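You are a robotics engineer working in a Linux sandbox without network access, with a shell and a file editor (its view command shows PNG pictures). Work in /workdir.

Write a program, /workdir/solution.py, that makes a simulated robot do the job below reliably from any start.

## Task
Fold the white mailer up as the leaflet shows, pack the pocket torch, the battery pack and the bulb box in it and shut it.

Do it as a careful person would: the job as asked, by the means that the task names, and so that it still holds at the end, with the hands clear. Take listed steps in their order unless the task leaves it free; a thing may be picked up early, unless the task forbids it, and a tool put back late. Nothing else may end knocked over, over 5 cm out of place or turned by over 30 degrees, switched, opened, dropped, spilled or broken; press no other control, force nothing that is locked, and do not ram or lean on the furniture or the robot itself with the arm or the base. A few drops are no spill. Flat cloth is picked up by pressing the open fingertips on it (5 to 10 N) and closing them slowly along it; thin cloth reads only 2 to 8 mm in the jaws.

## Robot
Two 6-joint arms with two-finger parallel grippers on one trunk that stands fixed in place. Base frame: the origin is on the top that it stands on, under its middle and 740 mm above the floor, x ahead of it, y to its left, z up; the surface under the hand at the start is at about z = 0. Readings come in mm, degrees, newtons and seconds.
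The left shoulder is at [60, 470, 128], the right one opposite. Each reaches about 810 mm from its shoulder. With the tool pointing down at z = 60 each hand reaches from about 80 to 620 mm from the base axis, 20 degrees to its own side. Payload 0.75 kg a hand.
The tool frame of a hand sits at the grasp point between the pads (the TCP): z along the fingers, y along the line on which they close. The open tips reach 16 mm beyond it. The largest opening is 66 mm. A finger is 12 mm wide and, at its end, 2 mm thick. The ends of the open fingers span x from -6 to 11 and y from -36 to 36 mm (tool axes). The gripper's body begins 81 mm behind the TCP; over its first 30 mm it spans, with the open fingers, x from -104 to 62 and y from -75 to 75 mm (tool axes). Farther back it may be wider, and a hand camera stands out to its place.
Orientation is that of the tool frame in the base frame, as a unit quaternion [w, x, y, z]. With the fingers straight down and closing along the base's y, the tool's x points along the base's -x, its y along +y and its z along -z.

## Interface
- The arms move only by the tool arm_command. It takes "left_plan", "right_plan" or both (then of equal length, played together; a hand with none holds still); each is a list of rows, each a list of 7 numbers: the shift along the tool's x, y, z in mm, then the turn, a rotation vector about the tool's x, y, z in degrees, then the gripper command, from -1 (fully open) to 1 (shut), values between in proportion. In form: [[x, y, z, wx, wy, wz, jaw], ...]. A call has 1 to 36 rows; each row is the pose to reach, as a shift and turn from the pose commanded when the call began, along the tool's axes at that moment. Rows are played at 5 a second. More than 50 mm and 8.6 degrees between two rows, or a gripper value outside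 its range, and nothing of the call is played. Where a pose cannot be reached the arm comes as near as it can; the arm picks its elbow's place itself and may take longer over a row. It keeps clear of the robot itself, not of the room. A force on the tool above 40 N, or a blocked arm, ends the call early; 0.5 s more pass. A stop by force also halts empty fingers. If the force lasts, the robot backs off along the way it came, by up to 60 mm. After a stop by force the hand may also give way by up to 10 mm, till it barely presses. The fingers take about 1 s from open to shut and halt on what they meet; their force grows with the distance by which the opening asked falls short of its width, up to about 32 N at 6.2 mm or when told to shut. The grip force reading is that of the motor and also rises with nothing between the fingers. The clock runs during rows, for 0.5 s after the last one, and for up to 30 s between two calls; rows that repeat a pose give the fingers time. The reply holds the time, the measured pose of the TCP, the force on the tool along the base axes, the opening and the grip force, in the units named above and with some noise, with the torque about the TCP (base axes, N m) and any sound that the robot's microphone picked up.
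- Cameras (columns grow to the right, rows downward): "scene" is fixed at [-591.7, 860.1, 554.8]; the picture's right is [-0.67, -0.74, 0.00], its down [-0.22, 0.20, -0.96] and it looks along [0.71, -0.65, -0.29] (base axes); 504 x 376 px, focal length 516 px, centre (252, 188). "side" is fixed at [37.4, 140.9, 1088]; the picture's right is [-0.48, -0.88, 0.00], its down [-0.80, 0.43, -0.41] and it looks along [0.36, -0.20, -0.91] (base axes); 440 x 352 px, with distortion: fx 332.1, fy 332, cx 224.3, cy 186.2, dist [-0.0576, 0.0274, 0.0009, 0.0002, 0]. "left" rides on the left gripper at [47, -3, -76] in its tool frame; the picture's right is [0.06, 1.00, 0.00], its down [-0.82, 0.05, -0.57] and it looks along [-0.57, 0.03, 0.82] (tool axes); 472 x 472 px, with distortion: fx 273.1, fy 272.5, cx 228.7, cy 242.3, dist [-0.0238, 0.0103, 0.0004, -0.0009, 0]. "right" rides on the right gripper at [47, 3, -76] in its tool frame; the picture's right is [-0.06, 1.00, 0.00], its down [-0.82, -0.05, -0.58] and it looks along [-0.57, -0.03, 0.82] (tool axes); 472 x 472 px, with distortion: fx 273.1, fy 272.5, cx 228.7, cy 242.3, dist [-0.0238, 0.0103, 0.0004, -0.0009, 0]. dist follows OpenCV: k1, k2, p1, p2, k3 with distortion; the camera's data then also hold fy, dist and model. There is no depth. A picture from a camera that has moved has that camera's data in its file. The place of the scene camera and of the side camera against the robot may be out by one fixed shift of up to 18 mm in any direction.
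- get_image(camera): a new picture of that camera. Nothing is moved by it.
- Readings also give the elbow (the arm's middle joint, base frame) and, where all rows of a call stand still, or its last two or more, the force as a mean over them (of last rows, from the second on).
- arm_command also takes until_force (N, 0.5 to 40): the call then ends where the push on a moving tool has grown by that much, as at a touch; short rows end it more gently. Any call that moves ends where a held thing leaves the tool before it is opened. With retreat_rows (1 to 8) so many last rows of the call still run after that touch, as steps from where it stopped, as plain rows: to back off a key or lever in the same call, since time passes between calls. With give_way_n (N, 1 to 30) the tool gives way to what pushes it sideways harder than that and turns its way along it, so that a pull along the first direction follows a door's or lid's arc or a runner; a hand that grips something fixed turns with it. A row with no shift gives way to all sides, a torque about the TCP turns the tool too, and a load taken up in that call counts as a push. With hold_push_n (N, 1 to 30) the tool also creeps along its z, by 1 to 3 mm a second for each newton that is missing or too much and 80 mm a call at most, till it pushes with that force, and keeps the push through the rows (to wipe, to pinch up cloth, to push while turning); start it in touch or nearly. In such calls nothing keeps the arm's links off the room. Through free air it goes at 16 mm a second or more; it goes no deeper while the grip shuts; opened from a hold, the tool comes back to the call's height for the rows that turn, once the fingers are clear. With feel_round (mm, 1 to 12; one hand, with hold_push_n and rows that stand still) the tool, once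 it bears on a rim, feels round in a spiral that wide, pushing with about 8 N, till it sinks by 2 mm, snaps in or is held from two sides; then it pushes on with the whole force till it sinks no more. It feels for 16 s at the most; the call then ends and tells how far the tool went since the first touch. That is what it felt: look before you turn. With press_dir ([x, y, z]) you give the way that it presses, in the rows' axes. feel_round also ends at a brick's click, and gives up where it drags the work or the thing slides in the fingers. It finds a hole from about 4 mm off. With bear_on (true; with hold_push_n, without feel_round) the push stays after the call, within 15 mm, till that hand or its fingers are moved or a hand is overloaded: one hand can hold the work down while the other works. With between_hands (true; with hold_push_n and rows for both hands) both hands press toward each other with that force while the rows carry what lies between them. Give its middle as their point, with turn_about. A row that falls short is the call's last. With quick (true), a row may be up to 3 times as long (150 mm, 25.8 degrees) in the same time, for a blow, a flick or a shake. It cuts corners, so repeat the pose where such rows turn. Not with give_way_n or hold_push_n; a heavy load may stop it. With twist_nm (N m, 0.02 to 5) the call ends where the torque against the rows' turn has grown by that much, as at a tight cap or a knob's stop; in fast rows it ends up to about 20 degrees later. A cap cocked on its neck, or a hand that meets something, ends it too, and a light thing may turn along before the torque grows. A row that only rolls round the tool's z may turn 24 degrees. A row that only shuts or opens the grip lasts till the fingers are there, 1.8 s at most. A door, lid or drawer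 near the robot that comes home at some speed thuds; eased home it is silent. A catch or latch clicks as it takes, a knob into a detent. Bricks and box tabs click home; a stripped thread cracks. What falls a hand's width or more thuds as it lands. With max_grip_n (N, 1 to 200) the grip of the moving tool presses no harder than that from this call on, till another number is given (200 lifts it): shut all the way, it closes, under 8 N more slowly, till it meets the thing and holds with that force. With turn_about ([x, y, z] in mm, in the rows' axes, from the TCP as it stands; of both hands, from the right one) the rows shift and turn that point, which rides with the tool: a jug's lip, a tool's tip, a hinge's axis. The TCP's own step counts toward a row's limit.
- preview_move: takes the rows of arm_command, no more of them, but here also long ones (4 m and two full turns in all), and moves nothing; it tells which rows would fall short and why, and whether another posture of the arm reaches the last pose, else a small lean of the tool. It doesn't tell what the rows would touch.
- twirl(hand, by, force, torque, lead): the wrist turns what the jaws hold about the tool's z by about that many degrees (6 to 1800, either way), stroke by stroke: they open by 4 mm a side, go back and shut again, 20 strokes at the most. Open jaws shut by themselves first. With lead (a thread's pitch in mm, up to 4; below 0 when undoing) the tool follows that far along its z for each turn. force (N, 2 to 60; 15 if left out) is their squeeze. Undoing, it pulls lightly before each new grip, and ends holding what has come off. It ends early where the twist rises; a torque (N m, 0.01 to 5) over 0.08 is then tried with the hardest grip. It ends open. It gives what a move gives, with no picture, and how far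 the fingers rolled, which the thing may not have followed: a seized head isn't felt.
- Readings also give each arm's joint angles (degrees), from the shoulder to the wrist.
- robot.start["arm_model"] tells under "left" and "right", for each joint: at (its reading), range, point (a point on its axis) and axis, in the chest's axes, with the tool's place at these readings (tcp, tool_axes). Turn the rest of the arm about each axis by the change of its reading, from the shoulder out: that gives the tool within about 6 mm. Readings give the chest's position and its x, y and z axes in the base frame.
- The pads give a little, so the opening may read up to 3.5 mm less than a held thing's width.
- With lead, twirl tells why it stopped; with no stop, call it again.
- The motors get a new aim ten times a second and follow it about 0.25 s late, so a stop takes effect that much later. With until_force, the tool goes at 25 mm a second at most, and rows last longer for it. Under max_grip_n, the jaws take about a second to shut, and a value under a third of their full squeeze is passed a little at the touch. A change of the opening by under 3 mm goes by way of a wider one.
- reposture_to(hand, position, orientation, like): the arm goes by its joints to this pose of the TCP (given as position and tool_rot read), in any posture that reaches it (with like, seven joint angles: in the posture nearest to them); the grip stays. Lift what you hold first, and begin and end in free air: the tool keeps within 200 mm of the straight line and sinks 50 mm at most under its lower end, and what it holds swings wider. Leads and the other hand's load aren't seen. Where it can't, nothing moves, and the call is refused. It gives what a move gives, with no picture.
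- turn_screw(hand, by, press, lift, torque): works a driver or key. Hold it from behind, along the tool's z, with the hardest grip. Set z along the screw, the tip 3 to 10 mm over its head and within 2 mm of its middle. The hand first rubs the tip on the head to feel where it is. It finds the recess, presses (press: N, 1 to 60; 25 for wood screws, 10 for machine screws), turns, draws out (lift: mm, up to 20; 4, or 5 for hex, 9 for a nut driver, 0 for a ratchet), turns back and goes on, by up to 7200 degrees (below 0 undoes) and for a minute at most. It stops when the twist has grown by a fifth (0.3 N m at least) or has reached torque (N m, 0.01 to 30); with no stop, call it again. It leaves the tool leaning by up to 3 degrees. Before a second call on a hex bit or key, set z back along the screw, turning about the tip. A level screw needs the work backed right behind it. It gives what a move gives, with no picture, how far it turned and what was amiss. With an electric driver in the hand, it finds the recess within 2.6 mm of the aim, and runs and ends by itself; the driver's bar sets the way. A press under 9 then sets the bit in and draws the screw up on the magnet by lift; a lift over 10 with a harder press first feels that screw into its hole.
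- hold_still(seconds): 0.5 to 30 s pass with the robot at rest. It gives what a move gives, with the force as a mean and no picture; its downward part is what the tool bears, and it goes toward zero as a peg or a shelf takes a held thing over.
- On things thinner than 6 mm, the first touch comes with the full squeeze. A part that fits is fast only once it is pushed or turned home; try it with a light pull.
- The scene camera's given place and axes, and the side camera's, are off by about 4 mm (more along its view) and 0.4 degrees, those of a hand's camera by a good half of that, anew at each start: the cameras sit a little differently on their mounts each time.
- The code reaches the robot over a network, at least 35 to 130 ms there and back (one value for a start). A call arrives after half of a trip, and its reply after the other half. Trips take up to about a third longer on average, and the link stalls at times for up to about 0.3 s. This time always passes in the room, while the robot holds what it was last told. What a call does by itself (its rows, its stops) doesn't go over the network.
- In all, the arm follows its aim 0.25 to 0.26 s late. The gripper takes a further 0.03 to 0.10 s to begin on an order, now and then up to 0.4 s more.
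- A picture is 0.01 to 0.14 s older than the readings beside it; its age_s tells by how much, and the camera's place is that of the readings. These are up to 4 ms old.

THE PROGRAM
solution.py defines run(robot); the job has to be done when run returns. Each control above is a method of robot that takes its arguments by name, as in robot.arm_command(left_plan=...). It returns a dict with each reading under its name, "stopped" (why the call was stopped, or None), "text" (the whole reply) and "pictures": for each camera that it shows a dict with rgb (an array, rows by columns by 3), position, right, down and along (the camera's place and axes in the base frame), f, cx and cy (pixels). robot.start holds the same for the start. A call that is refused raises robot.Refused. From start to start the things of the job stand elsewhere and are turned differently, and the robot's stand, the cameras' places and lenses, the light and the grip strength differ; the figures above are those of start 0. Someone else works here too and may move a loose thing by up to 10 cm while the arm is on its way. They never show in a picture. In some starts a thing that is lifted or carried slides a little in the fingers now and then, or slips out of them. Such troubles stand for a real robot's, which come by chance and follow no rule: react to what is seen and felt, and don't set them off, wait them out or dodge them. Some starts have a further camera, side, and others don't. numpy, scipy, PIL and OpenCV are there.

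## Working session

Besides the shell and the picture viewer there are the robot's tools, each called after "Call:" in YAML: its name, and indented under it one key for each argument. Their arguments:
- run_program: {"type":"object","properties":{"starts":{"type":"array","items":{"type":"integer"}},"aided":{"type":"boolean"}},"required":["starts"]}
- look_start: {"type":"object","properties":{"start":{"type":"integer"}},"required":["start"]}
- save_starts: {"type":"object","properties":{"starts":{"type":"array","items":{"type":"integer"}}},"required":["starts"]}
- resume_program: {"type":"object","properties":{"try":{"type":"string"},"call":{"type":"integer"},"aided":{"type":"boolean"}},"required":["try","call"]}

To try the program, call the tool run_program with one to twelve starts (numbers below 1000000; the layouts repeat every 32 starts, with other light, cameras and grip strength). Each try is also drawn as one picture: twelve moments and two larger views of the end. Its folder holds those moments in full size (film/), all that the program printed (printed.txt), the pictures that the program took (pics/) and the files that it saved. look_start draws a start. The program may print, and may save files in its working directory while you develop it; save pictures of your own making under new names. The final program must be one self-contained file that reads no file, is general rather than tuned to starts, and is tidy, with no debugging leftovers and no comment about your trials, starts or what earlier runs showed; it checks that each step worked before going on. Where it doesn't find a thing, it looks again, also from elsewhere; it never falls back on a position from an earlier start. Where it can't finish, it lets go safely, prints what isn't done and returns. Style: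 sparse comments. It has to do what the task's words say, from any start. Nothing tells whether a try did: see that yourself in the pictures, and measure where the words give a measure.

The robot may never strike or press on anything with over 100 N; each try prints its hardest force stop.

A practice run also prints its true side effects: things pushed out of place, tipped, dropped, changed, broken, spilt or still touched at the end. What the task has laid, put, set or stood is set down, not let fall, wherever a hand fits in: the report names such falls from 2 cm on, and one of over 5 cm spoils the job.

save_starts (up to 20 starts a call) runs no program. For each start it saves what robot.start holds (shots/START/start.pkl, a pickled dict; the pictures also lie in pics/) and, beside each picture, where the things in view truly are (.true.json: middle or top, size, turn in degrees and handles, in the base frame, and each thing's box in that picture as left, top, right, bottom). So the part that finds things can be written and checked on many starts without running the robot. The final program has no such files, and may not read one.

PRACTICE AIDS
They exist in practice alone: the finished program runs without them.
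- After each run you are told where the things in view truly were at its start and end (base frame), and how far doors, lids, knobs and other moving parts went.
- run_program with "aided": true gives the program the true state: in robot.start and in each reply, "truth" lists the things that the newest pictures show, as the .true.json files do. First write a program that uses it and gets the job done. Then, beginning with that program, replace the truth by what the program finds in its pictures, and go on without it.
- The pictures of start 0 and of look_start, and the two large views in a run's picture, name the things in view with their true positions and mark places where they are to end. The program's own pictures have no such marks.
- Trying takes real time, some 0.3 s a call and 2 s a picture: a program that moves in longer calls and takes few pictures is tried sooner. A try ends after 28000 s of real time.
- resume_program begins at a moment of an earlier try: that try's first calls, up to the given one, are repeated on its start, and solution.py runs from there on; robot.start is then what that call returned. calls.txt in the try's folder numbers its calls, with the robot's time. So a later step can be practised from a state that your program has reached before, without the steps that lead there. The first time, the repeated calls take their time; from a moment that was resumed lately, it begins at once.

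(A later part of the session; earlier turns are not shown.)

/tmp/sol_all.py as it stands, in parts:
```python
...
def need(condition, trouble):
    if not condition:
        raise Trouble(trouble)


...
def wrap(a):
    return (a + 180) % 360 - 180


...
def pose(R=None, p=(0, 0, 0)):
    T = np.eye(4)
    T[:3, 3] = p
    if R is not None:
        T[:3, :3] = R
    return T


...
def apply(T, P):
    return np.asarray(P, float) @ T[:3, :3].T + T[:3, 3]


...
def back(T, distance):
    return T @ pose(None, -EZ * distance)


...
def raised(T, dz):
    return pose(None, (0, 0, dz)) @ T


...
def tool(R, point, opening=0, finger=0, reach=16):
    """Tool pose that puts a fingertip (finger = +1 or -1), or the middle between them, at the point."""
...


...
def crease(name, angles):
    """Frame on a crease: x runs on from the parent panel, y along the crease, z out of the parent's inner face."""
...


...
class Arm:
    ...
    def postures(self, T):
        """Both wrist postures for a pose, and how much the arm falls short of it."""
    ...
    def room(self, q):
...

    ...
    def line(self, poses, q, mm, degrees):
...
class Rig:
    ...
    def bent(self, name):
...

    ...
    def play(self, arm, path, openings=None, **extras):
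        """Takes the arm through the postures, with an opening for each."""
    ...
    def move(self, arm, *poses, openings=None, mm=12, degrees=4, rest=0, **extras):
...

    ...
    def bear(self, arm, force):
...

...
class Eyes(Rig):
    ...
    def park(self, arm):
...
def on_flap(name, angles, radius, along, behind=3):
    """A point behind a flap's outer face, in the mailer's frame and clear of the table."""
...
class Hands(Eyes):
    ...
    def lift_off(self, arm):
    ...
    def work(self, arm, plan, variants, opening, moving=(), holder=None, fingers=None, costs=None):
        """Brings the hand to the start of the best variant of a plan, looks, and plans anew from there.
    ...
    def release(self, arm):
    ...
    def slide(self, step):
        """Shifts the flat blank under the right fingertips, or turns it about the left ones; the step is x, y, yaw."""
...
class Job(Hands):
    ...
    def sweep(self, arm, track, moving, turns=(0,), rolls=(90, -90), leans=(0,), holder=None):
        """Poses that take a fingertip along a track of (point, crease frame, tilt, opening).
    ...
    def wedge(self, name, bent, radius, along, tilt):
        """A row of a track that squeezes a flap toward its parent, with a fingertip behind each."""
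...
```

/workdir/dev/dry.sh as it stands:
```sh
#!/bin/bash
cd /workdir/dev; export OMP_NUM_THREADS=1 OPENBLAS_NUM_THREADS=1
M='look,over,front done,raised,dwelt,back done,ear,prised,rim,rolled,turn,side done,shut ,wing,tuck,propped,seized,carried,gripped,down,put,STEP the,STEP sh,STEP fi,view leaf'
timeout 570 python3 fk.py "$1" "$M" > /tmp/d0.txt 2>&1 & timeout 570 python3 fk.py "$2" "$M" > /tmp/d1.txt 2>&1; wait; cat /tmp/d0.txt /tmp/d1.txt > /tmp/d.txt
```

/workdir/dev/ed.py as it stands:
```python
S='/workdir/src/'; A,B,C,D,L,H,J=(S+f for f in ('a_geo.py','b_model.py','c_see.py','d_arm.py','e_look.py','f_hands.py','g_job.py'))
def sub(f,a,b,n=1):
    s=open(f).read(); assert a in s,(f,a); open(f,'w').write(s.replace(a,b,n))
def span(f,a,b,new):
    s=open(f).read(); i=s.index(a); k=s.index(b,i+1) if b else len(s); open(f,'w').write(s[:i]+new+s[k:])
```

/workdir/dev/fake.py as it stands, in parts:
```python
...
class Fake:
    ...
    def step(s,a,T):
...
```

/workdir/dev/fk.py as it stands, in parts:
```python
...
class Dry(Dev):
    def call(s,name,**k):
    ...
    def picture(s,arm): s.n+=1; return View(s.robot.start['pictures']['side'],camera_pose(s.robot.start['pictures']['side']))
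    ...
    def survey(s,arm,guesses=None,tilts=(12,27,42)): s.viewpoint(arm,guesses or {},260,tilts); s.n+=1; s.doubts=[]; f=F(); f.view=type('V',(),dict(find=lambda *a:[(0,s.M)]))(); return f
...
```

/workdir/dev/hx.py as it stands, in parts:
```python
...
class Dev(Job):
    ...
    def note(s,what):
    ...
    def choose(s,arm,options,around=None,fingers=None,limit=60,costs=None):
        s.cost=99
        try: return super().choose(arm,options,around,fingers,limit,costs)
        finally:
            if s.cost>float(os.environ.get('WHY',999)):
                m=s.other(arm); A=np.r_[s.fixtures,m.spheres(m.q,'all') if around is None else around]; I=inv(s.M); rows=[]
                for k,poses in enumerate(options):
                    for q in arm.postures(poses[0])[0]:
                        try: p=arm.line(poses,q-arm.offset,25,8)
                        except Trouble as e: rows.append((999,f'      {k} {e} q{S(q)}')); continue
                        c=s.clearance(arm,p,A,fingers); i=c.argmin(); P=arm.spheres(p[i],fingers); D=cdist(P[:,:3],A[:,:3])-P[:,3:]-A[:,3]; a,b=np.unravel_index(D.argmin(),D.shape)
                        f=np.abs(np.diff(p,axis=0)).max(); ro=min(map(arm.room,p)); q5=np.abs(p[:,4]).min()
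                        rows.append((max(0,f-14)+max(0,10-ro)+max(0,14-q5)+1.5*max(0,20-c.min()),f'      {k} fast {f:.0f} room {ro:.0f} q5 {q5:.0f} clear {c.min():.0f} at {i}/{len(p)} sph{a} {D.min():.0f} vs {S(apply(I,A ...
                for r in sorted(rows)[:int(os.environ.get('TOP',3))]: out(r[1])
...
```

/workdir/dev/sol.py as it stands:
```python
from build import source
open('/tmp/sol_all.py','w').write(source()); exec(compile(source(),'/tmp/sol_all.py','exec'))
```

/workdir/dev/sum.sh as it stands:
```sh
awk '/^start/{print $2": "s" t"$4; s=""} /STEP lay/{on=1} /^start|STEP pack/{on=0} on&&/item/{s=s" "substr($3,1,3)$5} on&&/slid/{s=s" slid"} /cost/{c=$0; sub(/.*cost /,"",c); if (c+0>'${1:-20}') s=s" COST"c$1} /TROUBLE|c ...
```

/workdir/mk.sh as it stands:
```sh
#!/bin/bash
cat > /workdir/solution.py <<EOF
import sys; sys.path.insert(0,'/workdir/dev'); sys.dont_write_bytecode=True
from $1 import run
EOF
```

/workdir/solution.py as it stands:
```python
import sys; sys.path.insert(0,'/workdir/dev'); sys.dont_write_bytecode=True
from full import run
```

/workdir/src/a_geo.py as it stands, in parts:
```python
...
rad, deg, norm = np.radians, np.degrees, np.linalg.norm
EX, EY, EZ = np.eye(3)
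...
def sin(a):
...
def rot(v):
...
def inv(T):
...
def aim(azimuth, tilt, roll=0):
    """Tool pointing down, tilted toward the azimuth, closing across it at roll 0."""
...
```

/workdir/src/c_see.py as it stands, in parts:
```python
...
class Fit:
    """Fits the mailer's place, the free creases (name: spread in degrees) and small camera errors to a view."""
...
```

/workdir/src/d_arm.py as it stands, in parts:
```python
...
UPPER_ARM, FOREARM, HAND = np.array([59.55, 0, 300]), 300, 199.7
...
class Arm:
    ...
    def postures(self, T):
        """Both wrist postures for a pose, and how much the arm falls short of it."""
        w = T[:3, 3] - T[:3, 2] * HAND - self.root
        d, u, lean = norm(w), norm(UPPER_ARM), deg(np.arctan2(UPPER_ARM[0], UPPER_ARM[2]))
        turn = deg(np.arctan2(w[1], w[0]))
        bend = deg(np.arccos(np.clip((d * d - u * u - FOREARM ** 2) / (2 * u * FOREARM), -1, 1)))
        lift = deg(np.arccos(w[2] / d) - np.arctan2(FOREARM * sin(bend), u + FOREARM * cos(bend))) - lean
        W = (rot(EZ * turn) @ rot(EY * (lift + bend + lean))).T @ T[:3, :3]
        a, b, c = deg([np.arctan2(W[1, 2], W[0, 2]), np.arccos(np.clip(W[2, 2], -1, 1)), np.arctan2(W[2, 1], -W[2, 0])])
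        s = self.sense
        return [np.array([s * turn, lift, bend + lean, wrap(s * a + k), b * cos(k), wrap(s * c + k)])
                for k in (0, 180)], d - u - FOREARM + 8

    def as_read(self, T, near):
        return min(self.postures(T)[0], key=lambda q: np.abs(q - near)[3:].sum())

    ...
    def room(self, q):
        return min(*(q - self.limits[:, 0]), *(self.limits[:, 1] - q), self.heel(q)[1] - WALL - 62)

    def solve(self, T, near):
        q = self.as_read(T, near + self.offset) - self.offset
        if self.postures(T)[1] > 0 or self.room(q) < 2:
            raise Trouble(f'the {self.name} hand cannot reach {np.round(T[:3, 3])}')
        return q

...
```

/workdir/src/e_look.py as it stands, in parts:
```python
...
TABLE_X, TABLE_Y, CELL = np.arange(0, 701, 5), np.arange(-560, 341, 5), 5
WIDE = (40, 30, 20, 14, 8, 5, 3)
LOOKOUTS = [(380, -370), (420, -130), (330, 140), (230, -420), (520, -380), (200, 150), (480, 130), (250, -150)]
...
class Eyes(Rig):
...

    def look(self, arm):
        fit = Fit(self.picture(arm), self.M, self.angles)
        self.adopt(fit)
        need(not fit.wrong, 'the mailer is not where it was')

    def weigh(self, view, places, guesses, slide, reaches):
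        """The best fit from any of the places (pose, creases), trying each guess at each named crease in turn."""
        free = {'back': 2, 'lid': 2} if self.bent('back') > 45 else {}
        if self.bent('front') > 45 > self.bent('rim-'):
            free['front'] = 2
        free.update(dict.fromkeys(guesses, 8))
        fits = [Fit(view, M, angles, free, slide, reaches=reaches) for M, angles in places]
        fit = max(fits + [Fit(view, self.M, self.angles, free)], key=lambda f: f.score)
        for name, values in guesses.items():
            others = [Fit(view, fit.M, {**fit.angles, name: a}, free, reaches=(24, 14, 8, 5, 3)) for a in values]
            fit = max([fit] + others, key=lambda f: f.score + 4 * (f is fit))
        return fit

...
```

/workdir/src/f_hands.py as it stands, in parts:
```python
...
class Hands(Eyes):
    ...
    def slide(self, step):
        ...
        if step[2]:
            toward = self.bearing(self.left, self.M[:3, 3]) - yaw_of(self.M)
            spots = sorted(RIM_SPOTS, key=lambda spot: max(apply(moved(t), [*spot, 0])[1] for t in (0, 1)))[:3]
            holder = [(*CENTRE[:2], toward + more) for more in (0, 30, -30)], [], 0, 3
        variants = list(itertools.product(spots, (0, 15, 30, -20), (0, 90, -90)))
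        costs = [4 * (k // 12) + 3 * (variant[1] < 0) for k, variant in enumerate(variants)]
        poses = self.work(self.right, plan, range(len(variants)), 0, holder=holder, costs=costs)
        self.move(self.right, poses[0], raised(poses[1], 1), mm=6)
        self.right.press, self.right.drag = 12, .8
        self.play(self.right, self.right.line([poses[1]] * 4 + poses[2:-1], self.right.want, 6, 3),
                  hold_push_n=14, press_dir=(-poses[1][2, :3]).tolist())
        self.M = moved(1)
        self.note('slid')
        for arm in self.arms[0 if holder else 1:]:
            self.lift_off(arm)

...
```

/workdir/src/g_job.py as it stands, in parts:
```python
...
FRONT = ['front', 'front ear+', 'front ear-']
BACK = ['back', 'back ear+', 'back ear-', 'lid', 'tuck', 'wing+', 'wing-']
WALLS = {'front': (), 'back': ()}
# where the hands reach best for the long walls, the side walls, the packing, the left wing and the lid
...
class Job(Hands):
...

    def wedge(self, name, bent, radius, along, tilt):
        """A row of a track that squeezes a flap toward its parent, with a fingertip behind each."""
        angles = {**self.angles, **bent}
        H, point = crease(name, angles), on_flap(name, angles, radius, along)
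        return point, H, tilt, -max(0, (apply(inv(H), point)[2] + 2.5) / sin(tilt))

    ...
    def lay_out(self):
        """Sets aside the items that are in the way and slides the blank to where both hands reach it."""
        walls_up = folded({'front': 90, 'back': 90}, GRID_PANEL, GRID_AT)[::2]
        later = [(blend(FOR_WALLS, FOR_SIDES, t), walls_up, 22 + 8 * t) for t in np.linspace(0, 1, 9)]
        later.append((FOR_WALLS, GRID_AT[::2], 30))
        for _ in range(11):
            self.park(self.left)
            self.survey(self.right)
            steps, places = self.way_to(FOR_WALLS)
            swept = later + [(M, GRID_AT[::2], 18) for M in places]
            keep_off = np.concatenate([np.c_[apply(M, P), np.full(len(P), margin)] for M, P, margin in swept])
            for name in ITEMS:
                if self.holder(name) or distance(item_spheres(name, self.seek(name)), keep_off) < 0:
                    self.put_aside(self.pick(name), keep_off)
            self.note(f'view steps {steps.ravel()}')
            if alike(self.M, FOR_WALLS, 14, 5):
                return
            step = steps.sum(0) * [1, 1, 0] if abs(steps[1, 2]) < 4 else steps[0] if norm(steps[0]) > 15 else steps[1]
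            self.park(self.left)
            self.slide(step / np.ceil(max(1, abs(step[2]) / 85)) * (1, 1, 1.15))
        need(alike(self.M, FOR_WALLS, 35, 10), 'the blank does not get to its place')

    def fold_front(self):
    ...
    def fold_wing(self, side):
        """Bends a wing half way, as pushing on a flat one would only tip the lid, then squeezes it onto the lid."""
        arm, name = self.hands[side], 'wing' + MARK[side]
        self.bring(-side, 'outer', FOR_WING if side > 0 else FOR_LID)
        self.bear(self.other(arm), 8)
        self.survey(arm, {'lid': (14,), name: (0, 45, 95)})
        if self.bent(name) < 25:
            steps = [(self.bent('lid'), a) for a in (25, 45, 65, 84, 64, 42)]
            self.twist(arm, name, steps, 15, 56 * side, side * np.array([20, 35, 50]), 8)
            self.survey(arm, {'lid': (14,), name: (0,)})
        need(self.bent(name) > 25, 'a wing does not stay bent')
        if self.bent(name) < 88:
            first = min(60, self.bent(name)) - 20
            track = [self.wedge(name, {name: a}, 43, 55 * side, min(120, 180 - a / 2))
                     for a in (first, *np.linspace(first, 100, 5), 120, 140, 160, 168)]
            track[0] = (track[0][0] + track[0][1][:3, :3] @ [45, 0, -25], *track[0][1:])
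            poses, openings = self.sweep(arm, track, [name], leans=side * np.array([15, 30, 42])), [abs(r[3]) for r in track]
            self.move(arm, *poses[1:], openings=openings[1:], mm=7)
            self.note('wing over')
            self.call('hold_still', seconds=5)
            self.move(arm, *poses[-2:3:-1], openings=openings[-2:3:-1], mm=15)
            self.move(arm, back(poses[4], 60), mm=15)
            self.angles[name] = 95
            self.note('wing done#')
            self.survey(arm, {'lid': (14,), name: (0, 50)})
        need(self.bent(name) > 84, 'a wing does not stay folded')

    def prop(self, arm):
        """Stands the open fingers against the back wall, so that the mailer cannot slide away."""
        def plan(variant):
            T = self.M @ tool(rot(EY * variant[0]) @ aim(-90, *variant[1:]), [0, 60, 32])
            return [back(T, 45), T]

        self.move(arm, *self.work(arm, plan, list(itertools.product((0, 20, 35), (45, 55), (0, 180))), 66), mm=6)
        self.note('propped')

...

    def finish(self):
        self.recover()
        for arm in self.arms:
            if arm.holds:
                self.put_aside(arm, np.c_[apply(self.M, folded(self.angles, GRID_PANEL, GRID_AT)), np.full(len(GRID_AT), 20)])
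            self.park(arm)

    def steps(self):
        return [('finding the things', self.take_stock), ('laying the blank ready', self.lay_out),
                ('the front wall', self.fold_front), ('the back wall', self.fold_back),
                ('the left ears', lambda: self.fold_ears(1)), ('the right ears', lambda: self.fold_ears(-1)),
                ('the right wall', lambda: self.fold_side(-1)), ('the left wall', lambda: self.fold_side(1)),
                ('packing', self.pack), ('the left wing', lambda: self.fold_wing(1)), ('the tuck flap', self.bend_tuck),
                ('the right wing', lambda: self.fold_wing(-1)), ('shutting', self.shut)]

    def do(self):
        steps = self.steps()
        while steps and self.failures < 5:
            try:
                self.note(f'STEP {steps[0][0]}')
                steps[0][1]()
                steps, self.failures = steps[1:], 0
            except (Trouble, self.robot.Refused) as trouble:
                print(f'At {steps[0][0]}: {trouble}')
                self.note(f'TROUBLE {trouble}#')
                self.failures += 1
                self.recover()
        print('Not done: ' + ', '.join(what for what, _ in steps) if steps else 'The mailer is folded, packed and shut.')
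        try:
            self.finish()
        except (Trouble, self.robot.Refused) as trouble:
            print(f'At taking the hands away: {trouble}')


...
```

```bash
cd /workdir/dev; python3 - <<'E'
from ed import *
# look
sub(L,'''        free = {'back': 2, 'lid': 2} if self.bent('back') > 45 else {}
        if self.bent('front') > 45 > self.bent('rim-'):
            free['front'] = 2
        free.update(dict.fromkeys(guesses, 8))
''','''        free = {**self.slack(), **dict.fromkeys(guesses, 8)}
''')
sub(L,'''    def look(self, arm):
        fit = Fit(self.picture(arm), self.M, self.angles)
''','''    def slack(self):
        """The creases that give a little, with their spread in degrees."""
        free = {'back': 2, 'lid': 2} if self.bent('back') > 45 else {}
        return {**free, 'front': 2} if self.bent('front') > 45 > self.bent('rim-') else free

    def look(self, arm):
        """Corrects the mailer's place from where the hand stands; a large shift has to fit clearly better."""
        view, free = self.picture(arm), {**self.slack(), **{name: 4 for name in LID_FLAPS if self.bent('back') > 45}}
        near = Fit(view, self.M, self.angles, free, (3, 3, 1))
        far = Fit(view, self.M, self.angles, free, reaches=(24, 16, 10, 6, 4, 3))
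        fit = far if far.score > 1.3 * near.score + 3 else near
''')
sub(L,'WIDE = (40',"LID_FLAPS = ['tuck', 'wing+', 'wing-']\nWIDE = (40")
sub(J,"'lid', 'tuck', 'wing+', 'wing-']\nWALLS","'lid', *LID_FLAPS]\nWALLS")
# reach as a soft limit
sub(D,'"""Both wrist postures for a pose, and how much the arm falls short of it."""','"""Both wrist postures for a pose; the arm is straight where it falls short."""')
sub(D,'''wrap(s * c + k)])
                for k in (0, 180)], d - u - FOREARM + 8''','''wrap(s * c + k)]) for k in (0, 180)]''')
sub(D,'self.postures(T)[0], key','self.postures(T), key')
sub(D,'*(self.limits[:, 1] - q), self.heel','*(self.limits[:, 1] - q), q[2] - 28, self.heel')
sub(D,'if self.postures(T)[1] > 0 or self.room(q) < 2:','if self.room(q) < 2:')
sub(D,'arm.postures(poses[0])[0]','arm.postures(poses[0])')
sub('hx.py','arm.postures(poses[0])[0]','arm.postures(poses[0])')
# slide
sub(H,'''        self.right.press, self.right.drag = 12, .8
        self.play(self.right, self.right.line([poses[1]] * 4''','''        self.bear(self.right, 10)
        self.right.press, self.right.drag = 12, .8
        self.play(self.right, self.right.line([poses[1]] * 3''')
sub(J,'''            self.slide(step / np.ceil(max(1, abs(step[2]) / 85)) * (1, 1, 1.15))
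''','''            self.slide(step / np.ceil(max(1, abs(step[2]) / 85)) * (1, 1, 1.15))
            self.failures = 0
''')
sub(J,'''        steps = self.steps()
        while steps and self.failures < 5:
''','''        steps, troubles = self.steps(), 0
        while steps and self.failures < 5 and troubles < 30:
''')
sub(J,'''                self.failures += 1
''','''                self.failures, troubles = self.failures + 1, troubles + 1
''')
# wedge
sub(J,'def wedge(self, name, bent, radius, along, tilt):','def wedge(self, name, bent, radius, along, tilt, play=0):')
sub(J,'-max(0, (apply(inv(H), point)[2] + 2.5) / sin(tilt))','-np.clip((apply(inv(H), point)[2] + 2.5 + play) / sin(tilt), 0, 66)')
sub(J,'''min(120, 180 - a / 2))
                     for a''','''min(120, 180 - a / 2), np.interp(a, (80, 120), (10, 0)))
                     for a''')
sub(J,'''            self.survey(arm, {'lid': (14,), name: (0, 50)})
        need(self.bent(name) > 84,''','''            self.survey(arm, {'lid': (14,), name: (0, 45, 65, 80)})
        need(self.bent(name) > 87,''')
sub(J,"self.survey(arm, {'lid': (14,), name: (0, 45, 95)})","self.survey(arm, {'lid': (14,), name: (0, 45, 95) if self.failures else ()})")
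span(J,'    def prop(self','    def finish','''    def lower_lid(self):
        """Creases the lid by pushing down on the tuck flap; a push on the lid itself would slide the mailer."""
        arm = self.right
        self.release(self.left)
        self.park(self.left)
        self.survey(arm, {'lid': (15, 30), 'tuck': ()})
        if self.bent('lid') < 20:
            start = self.bent('lid') + self.bent('back') - 90
            shapes = [{}, {}, {'tuck': 70}] + [{'back': 90, 'lid': max(a, start), 'tuck': 80} for a in (8, 20, 32, 43, 53)]
            shapes = [{**self.angles, **shape} for shape in shapes]
            track = [(on_flap('tuck', a, 20, 0), crease('tuck', a), 105 + .8 * a['lid'], 0) for a in shapes]
            track[0] = (track[0][0] + [0, 25, 40], *track[0][1:])
            poses = self.sweep(arm, track, ['lid', *LID_FLAPS], rolls=(90, -90), leans=(0, 15, 30))
            self.move(arm, *poses[1:], mm=6, rest=15)
            self.note('lid over#')
            self.move(arm, *poses[-2:3:-1], raised(poses[4], 45), mm=12)
            self.angles.update(back=86, lid=30)
            self.note('lid left#')
            self.survey(arm, {'lid': (0, 15), 'tuck': ()})
        need(self.bent('lid') > 17, 'the lid does not stay bent')

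    def prop(self, arm):
        """Stands the open fingers against the back wall, so that the mailer cannot slide away."""
        def plan(variant):
            T = self.M @ tool(rot(EY * variant[0]) @ aim(-90, *variant[1:]), [0, 60, 32])
            return [back(T, 45), T]

        self.move(arm, *self.work(arm, plan, list(itertools.product((0, 20, 35), (45, 55), (0, 180))), 66), mm=6)
        self.note('propped')

    def shut(self):
        """Squeezes the tuck flap toward the lid, steers it in behind the front wall and presses the lid down."""
        arm = self.right
        self.park(self.left)
        self.survey(arm, {'lid': (30, 50, 70, 88), 'tuck': (57, 95)} if self.failures else {'lid': ()})
        if self.failures < 3:
            self.prop(self.left)
            self.survey(arm, {'lid': (), 'tuck': ()})
        start, track = self.bent('lid') + self.bent('back') - 90, []
        if start < 58 or self.bent('tuck') < 75:
            steps = [(0, 80), (0, 100), (20, 112), *[(lid, 118) for lid in (30, 40, 50, 58, 64, 69)]]
            track = [self.wedge('tuck', {}, 33, 0, 118)] * 2
            track += [self.wedge('tuck', {'back': 90, 'lid': max(lid, min(start, 48)), 'tuck': tuck}, 33, 0, 124 + 5 * (lid > 50))
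                      for lid, tuck in steps]
        for lid, tilt in ((72, 150), (78, 160), (84, 168), (90, 170), (93, 170)):
            angles = {'back': 90, 'lid': lid}
            track.append((on_flap('lid', angles, 67, 0, 2.5), crease('tuck', angles), tilt, 62))
        track[0] = (track[0][0] + track[0][1][:3, :3] @ [28, 0, -35], *track[0][1:])
        poses, lag = self.sweep(arm, track, ['lid', *LID_FLAPS], leans=(0, 15, 30, 45)), np.zeros(3)
        for i in range(1, len(poses)):
            self.move(arm, pose(None, lag) @ poses[i], openings=[abs(track[i][3])], mm=7, degrees=3)
            if 2 < i < len(poses) - 2:
                lag += .7 * (poses[i] - arm.at)[:3, 3]
                lag *= min(1, 14 / (norm(lag) + .01))
            self.note(f'shut {i} w{arm.width}' + '#' * (i in (7, 10)))
        self.bear(arm, 8)
        self.call('hold_still', seconds=10)
        above = (arm.at - poses[-1])[2, 3]
        self.note(f'above {above:.1f}')
        self.lift_off(arm)
        self.angles.update(back=90, lid=90, tuck=90)
        self.move(self.left, back(self.left.goal, 45))
        self.park(self.left)
        self.note('shut done#')
        stray = self.survey(arm, {'lid': (5, 30, 55)}, (42,)).stray
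        need(above < 8 and self.bent('lid') > 72 and stray < .08, 'the lid does not stay shut')

''')
sub(J,"('shutting', self.shut)]","('the lid', self.lower_lid), ('shutting', self.shut)]")
E
grep -n "postures(" *.py ../src/*.py | grep -v "^\(exp\|t[0-9a-z]\|x[0-9]\|core\|bot0\)" ; cat fk.py; ./dry.sh '[9]' '[12]'; sh sum.sh; tail -32 /tmp/d0.txt
```

```text
hx.py:60:                    for q in arm.postures(poses[0]):
../src/d_arm.py:40:    def postures(self, T):
../src/d_arm.py:53:        return min(self.postures(T), key=lambda q: np.abs(q - near)[3:].sum())
../src/d_arm.py:158:            for q in arm.postures(poses[0]):
import sys,importlib,json,traceback
from hx import *
import hx
class Fake:
    class Refused(Exception): pass
    def __init__(s,n):
        s.start=pickle.load(open(f'/workdir/shots/{n}/start.pkl','rb')); s.t=0
        s.T={t['name']:t for c in ('scene','side') for t in json.load(open(f'/workdir/shots/{n}/pics/000_{c}.true.json'))['things']}
class F: good=True; wrong=False; matched=share=bare=stray=0
class Dry(Dev):
    def call(s,name,**k):
        f=s.robot; s.n+=1
        if name=='arm_command': f.t+=.6+.2*len(k.get('left_plan',k.get('right_plan')))
        if name=='reposture_to': f.t+=2
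        if name=='hold_still': f.t+=k['seconds']
        s.clock=f.t
        for h in ('left','right'):
            if h+'_plan' in k or k.get('hand')==h: s.last=h
        for a in s.arms: a.q=a.want; a.width=max(a.opening,getattr(a,'fw',0))
        if s.last:
            a=getattr(s,s.last); m=s.other(a); c=s.clearance(a,[a.q],m.spheres(m.q,'all'),None)[0]
            if c<0: out('   close',s.n,a.name,round(c),s.tag)
        s.clicks=2
        r=dict(text='',stopped=None,clock=f.t); s.log.append(dict(r=r)); return r
    def picture(s,arm): s.n+=1; return View(s.robot.start['pictures']['side'],camera_pose(s.robot.start['pictures']['side']))
    def find_mailer(s):
        m=s.robot.T['white mailer']; s.M=planar(*m['centre'][:2],m['yaw']); s.overlook(*np.clip(apply(s.M,CENTRE)[:2],(200,-330),(420,200)))
        s.real={k:pose(rot(EZ*s.robot.T[k]['yaw']),s.robot.T[k]['centre']) for k in ITEMS}
    def calibrate(s):
        for arm in s.arms[::-1]:
            target=apply(s.M,CENTRE); n=0
            target += unit((arm.root - target) * [1, 1, 0]) * np.interp(norm(arm.root - target), (320, 420, 520, 650), (-100, 0, 0, 130))
            s.park(s.other(arm))
            for tilt, roll, reach in ((12, 0, 260), (15, 70, 220), (25, 140, 230), (25, -140, 230), (15, -70, 220)):
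                turns = [aim(s.bearing(arm, target), tilt + more, roll) for more in (0, 12, -20, -35)]
                try: s.stand(arm, [pose(R, target - R @ apply(arm.mount, EZ * (reach + far))) for R in turns for far in (0, 30)]); n+=1
                except Trouble: continue
            if n<5: out('  CAL only',n,arm.name)
    def spot(s,name,views,limit=.3): s.items[name]=s.real[name]; return True
    def put_aside(s,arm,k):
        n=arm.holds; super().put_aside(arm,k); s.real[n]=s.items[n]
    def seek(s,name): return s.items.setdefault(name,s.real[name])
    def look(s,arm): s.n+=1
    def weigh(s,view,places,guesses,slide,reaches):
        f=F(); f.M=s.M; f.angles={**s.angles,**{k:12 for k,v in guesses.items() if v==(12,24)}}; return f
    def survey(s,arm,guesses=None,tilts=(12,27,42)): s.viewpoint(arm,guesses or {},260,tilts); s.n+=1; s.doubts=[]; f=F(); f.view=type('V',(),dict(find=lambda *a:[(0,s.M)]))(); return f
    def grip(s,arm,opening,**k):
        fr=sys._getframe(1); arm.fw=0
        if opening==0 and fr.f_code.co_name=='seize': arm.fw=2.3+2*fr.f_locals['inward']
        if opening==0 and fr.f_code.co_name=='pick': arm.fw=fr.f_locals['span']-1
        super().grip(arm,opening,**k)
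    def fold_front(s):
        if os.environ.get('SHORT'): raise SystemError
        super().fold_front()
    def recover(s):
        if s.tag.startswith('TROUBLE'): raise SystemError
        super().recover()
def one(n,mute):
    f=Fake(n); t=time.time(); j=Dry(f); j.marks=False; j.quiet=mute
    try: j.do()
    except SystemError: pass
    except Exception: traceback.print_exc()
    out('start',n,'time',round(f.t),'calls',j.n,'cpu',round(time.time()-t))
if __name__=='__main__':
    os.chdir('/tmp'); out=hx.out=lambda *a:print(*a,flush=True)
    for n in eval(sys.argv[1]): one(n,tuple(sys.argv[2].split(',')) if len(sys.argv)>2 else None)
9:     close 15 left -4 STEP finding the things poc(318,93) poc(525,205) bat(334,-423) bat(225,-500) slid slid slid COST27:239 COST29:280 COST26:333 COST27:365 KeyError: 'lid' t818
12:  poc(327,112) poc(390,205) bul(424,-448) bul(525,-500) slid slid slid slid slid COST27:284 COST29:325 COST27:378 COST24:411 KeyError: 'lid' t886
249 work [ 0 90  0] cost 17:
273 work [15  1] cost 2:
280 work -1 cost 29:
290 work [  0 -90   0] cost 16:
305 STEP packing: l(85,-20,105) e(0,0,0) F(0,0,0) clock 528
312 work [15  1] cost 2:
329 item pocket torch: (525,205)
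333 work -90 cost 26:
346 work [15  1] cost 2:
361 item battery pack: (225,-500)
365 work 180 cost 27:
381 item bulb box: (426,-396)
385 work 180 cost 12:
400 work [15  1] cost 2:
411 work [35 -1] cost 4:
426 work [ 0 90 15] cost 6:
446 work [-30   1] cost 9:
456 work [40  1] cost 17:
475 work [-35   1] cost 5:
489 work [  0 -90 -15] cost 6:
Traceback (most recent call last):
  File "/workdir/dev/fk.py", line 60, in one
    try: j.do()
         ~~~~^^
  File "/tmp/sol_all.py", line 1662, in do
    steps[0][1]()
    ~~~~~~~~~~~^^
  File "/tmp/sol_all.py", line 1585, in lower_lid
    track = [(on_flap('tuck', a, 20, 0), crease('tuck', a), 105 + .8 * a['lid'], 0) for a in shapes]
                                                                       ~^^^^^^^
KeyError: 'lid'
start 9 time 818 calls 510 cpu 18
```

```bash
cd /workdir/dev; python3 - <<'E'
from ed import *
sub(J,"105 + .8 * a['lid'], 0)","105 + .8 * a.get('lid', 0), 0)")
sub(J,"['lid', *LID_FLAPS], rolls=(90, -90), leans","['lid', *LID_FLAPS], leans")
E
./dry.sh '[9]' '[12]'; sh sum.sh; tail -9 /tmp/d0.txt; tail -9 /tmp/d1.txt
```

```text
9:     close 15 left -4 STEP finding the things poc(318,93) poc(525,205) bat(334,-423) bat(225,-500) slid slid slid COST27:239 COST29:280 COST26:333 COST27:365 t898
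12:  poc(327,112) poc(390,205) bul(424,-448) bul(525,-500) slid slid slid slid slid COST27:284 COST29:325 COST27:378 COST24:411 t966
489 work [  0 -90 -15] cost 6:
510 work [  0 -90  30] cost 5:
517 lid over: r(0,-45,114) e(0,0,0) F(0,0,2)
519 lid left: r(0,-3,205) e(0,0,0) F(0,0,2)
524 work [ 20  45 180] cost 6:
530 work [  0 -90  30] cost 2:
552 above 0.0: r(0,-45,57) e(0,0,0) F(0,0,2)
The mailer is folded, packed and shut.
start 9 time 898 calls 566 cpu 19
535 work [  0 -90 -15] cost 6:
556 work [  0 -90  30] cost 5:
563 lid over: r(0,-45,114) e(0,0,0) F(0,0,0)
565 lid left: r(0,-3,205) e(0,0,0) F(0,0,0)
570 work [ 20  45 180] cost 6:
576 work [  0 -90  30] cost 2:
598 above 0.0: r(0,-45,57) e(0,0,0) F(0,0,0)
The mailer is folded, packed and shut.
start 12 time 966 calls 612 cpu 20
```

```bash
cd /workdir; ./mk.sh full; cp -r src bak/src_059
```

```text
(no output)
```

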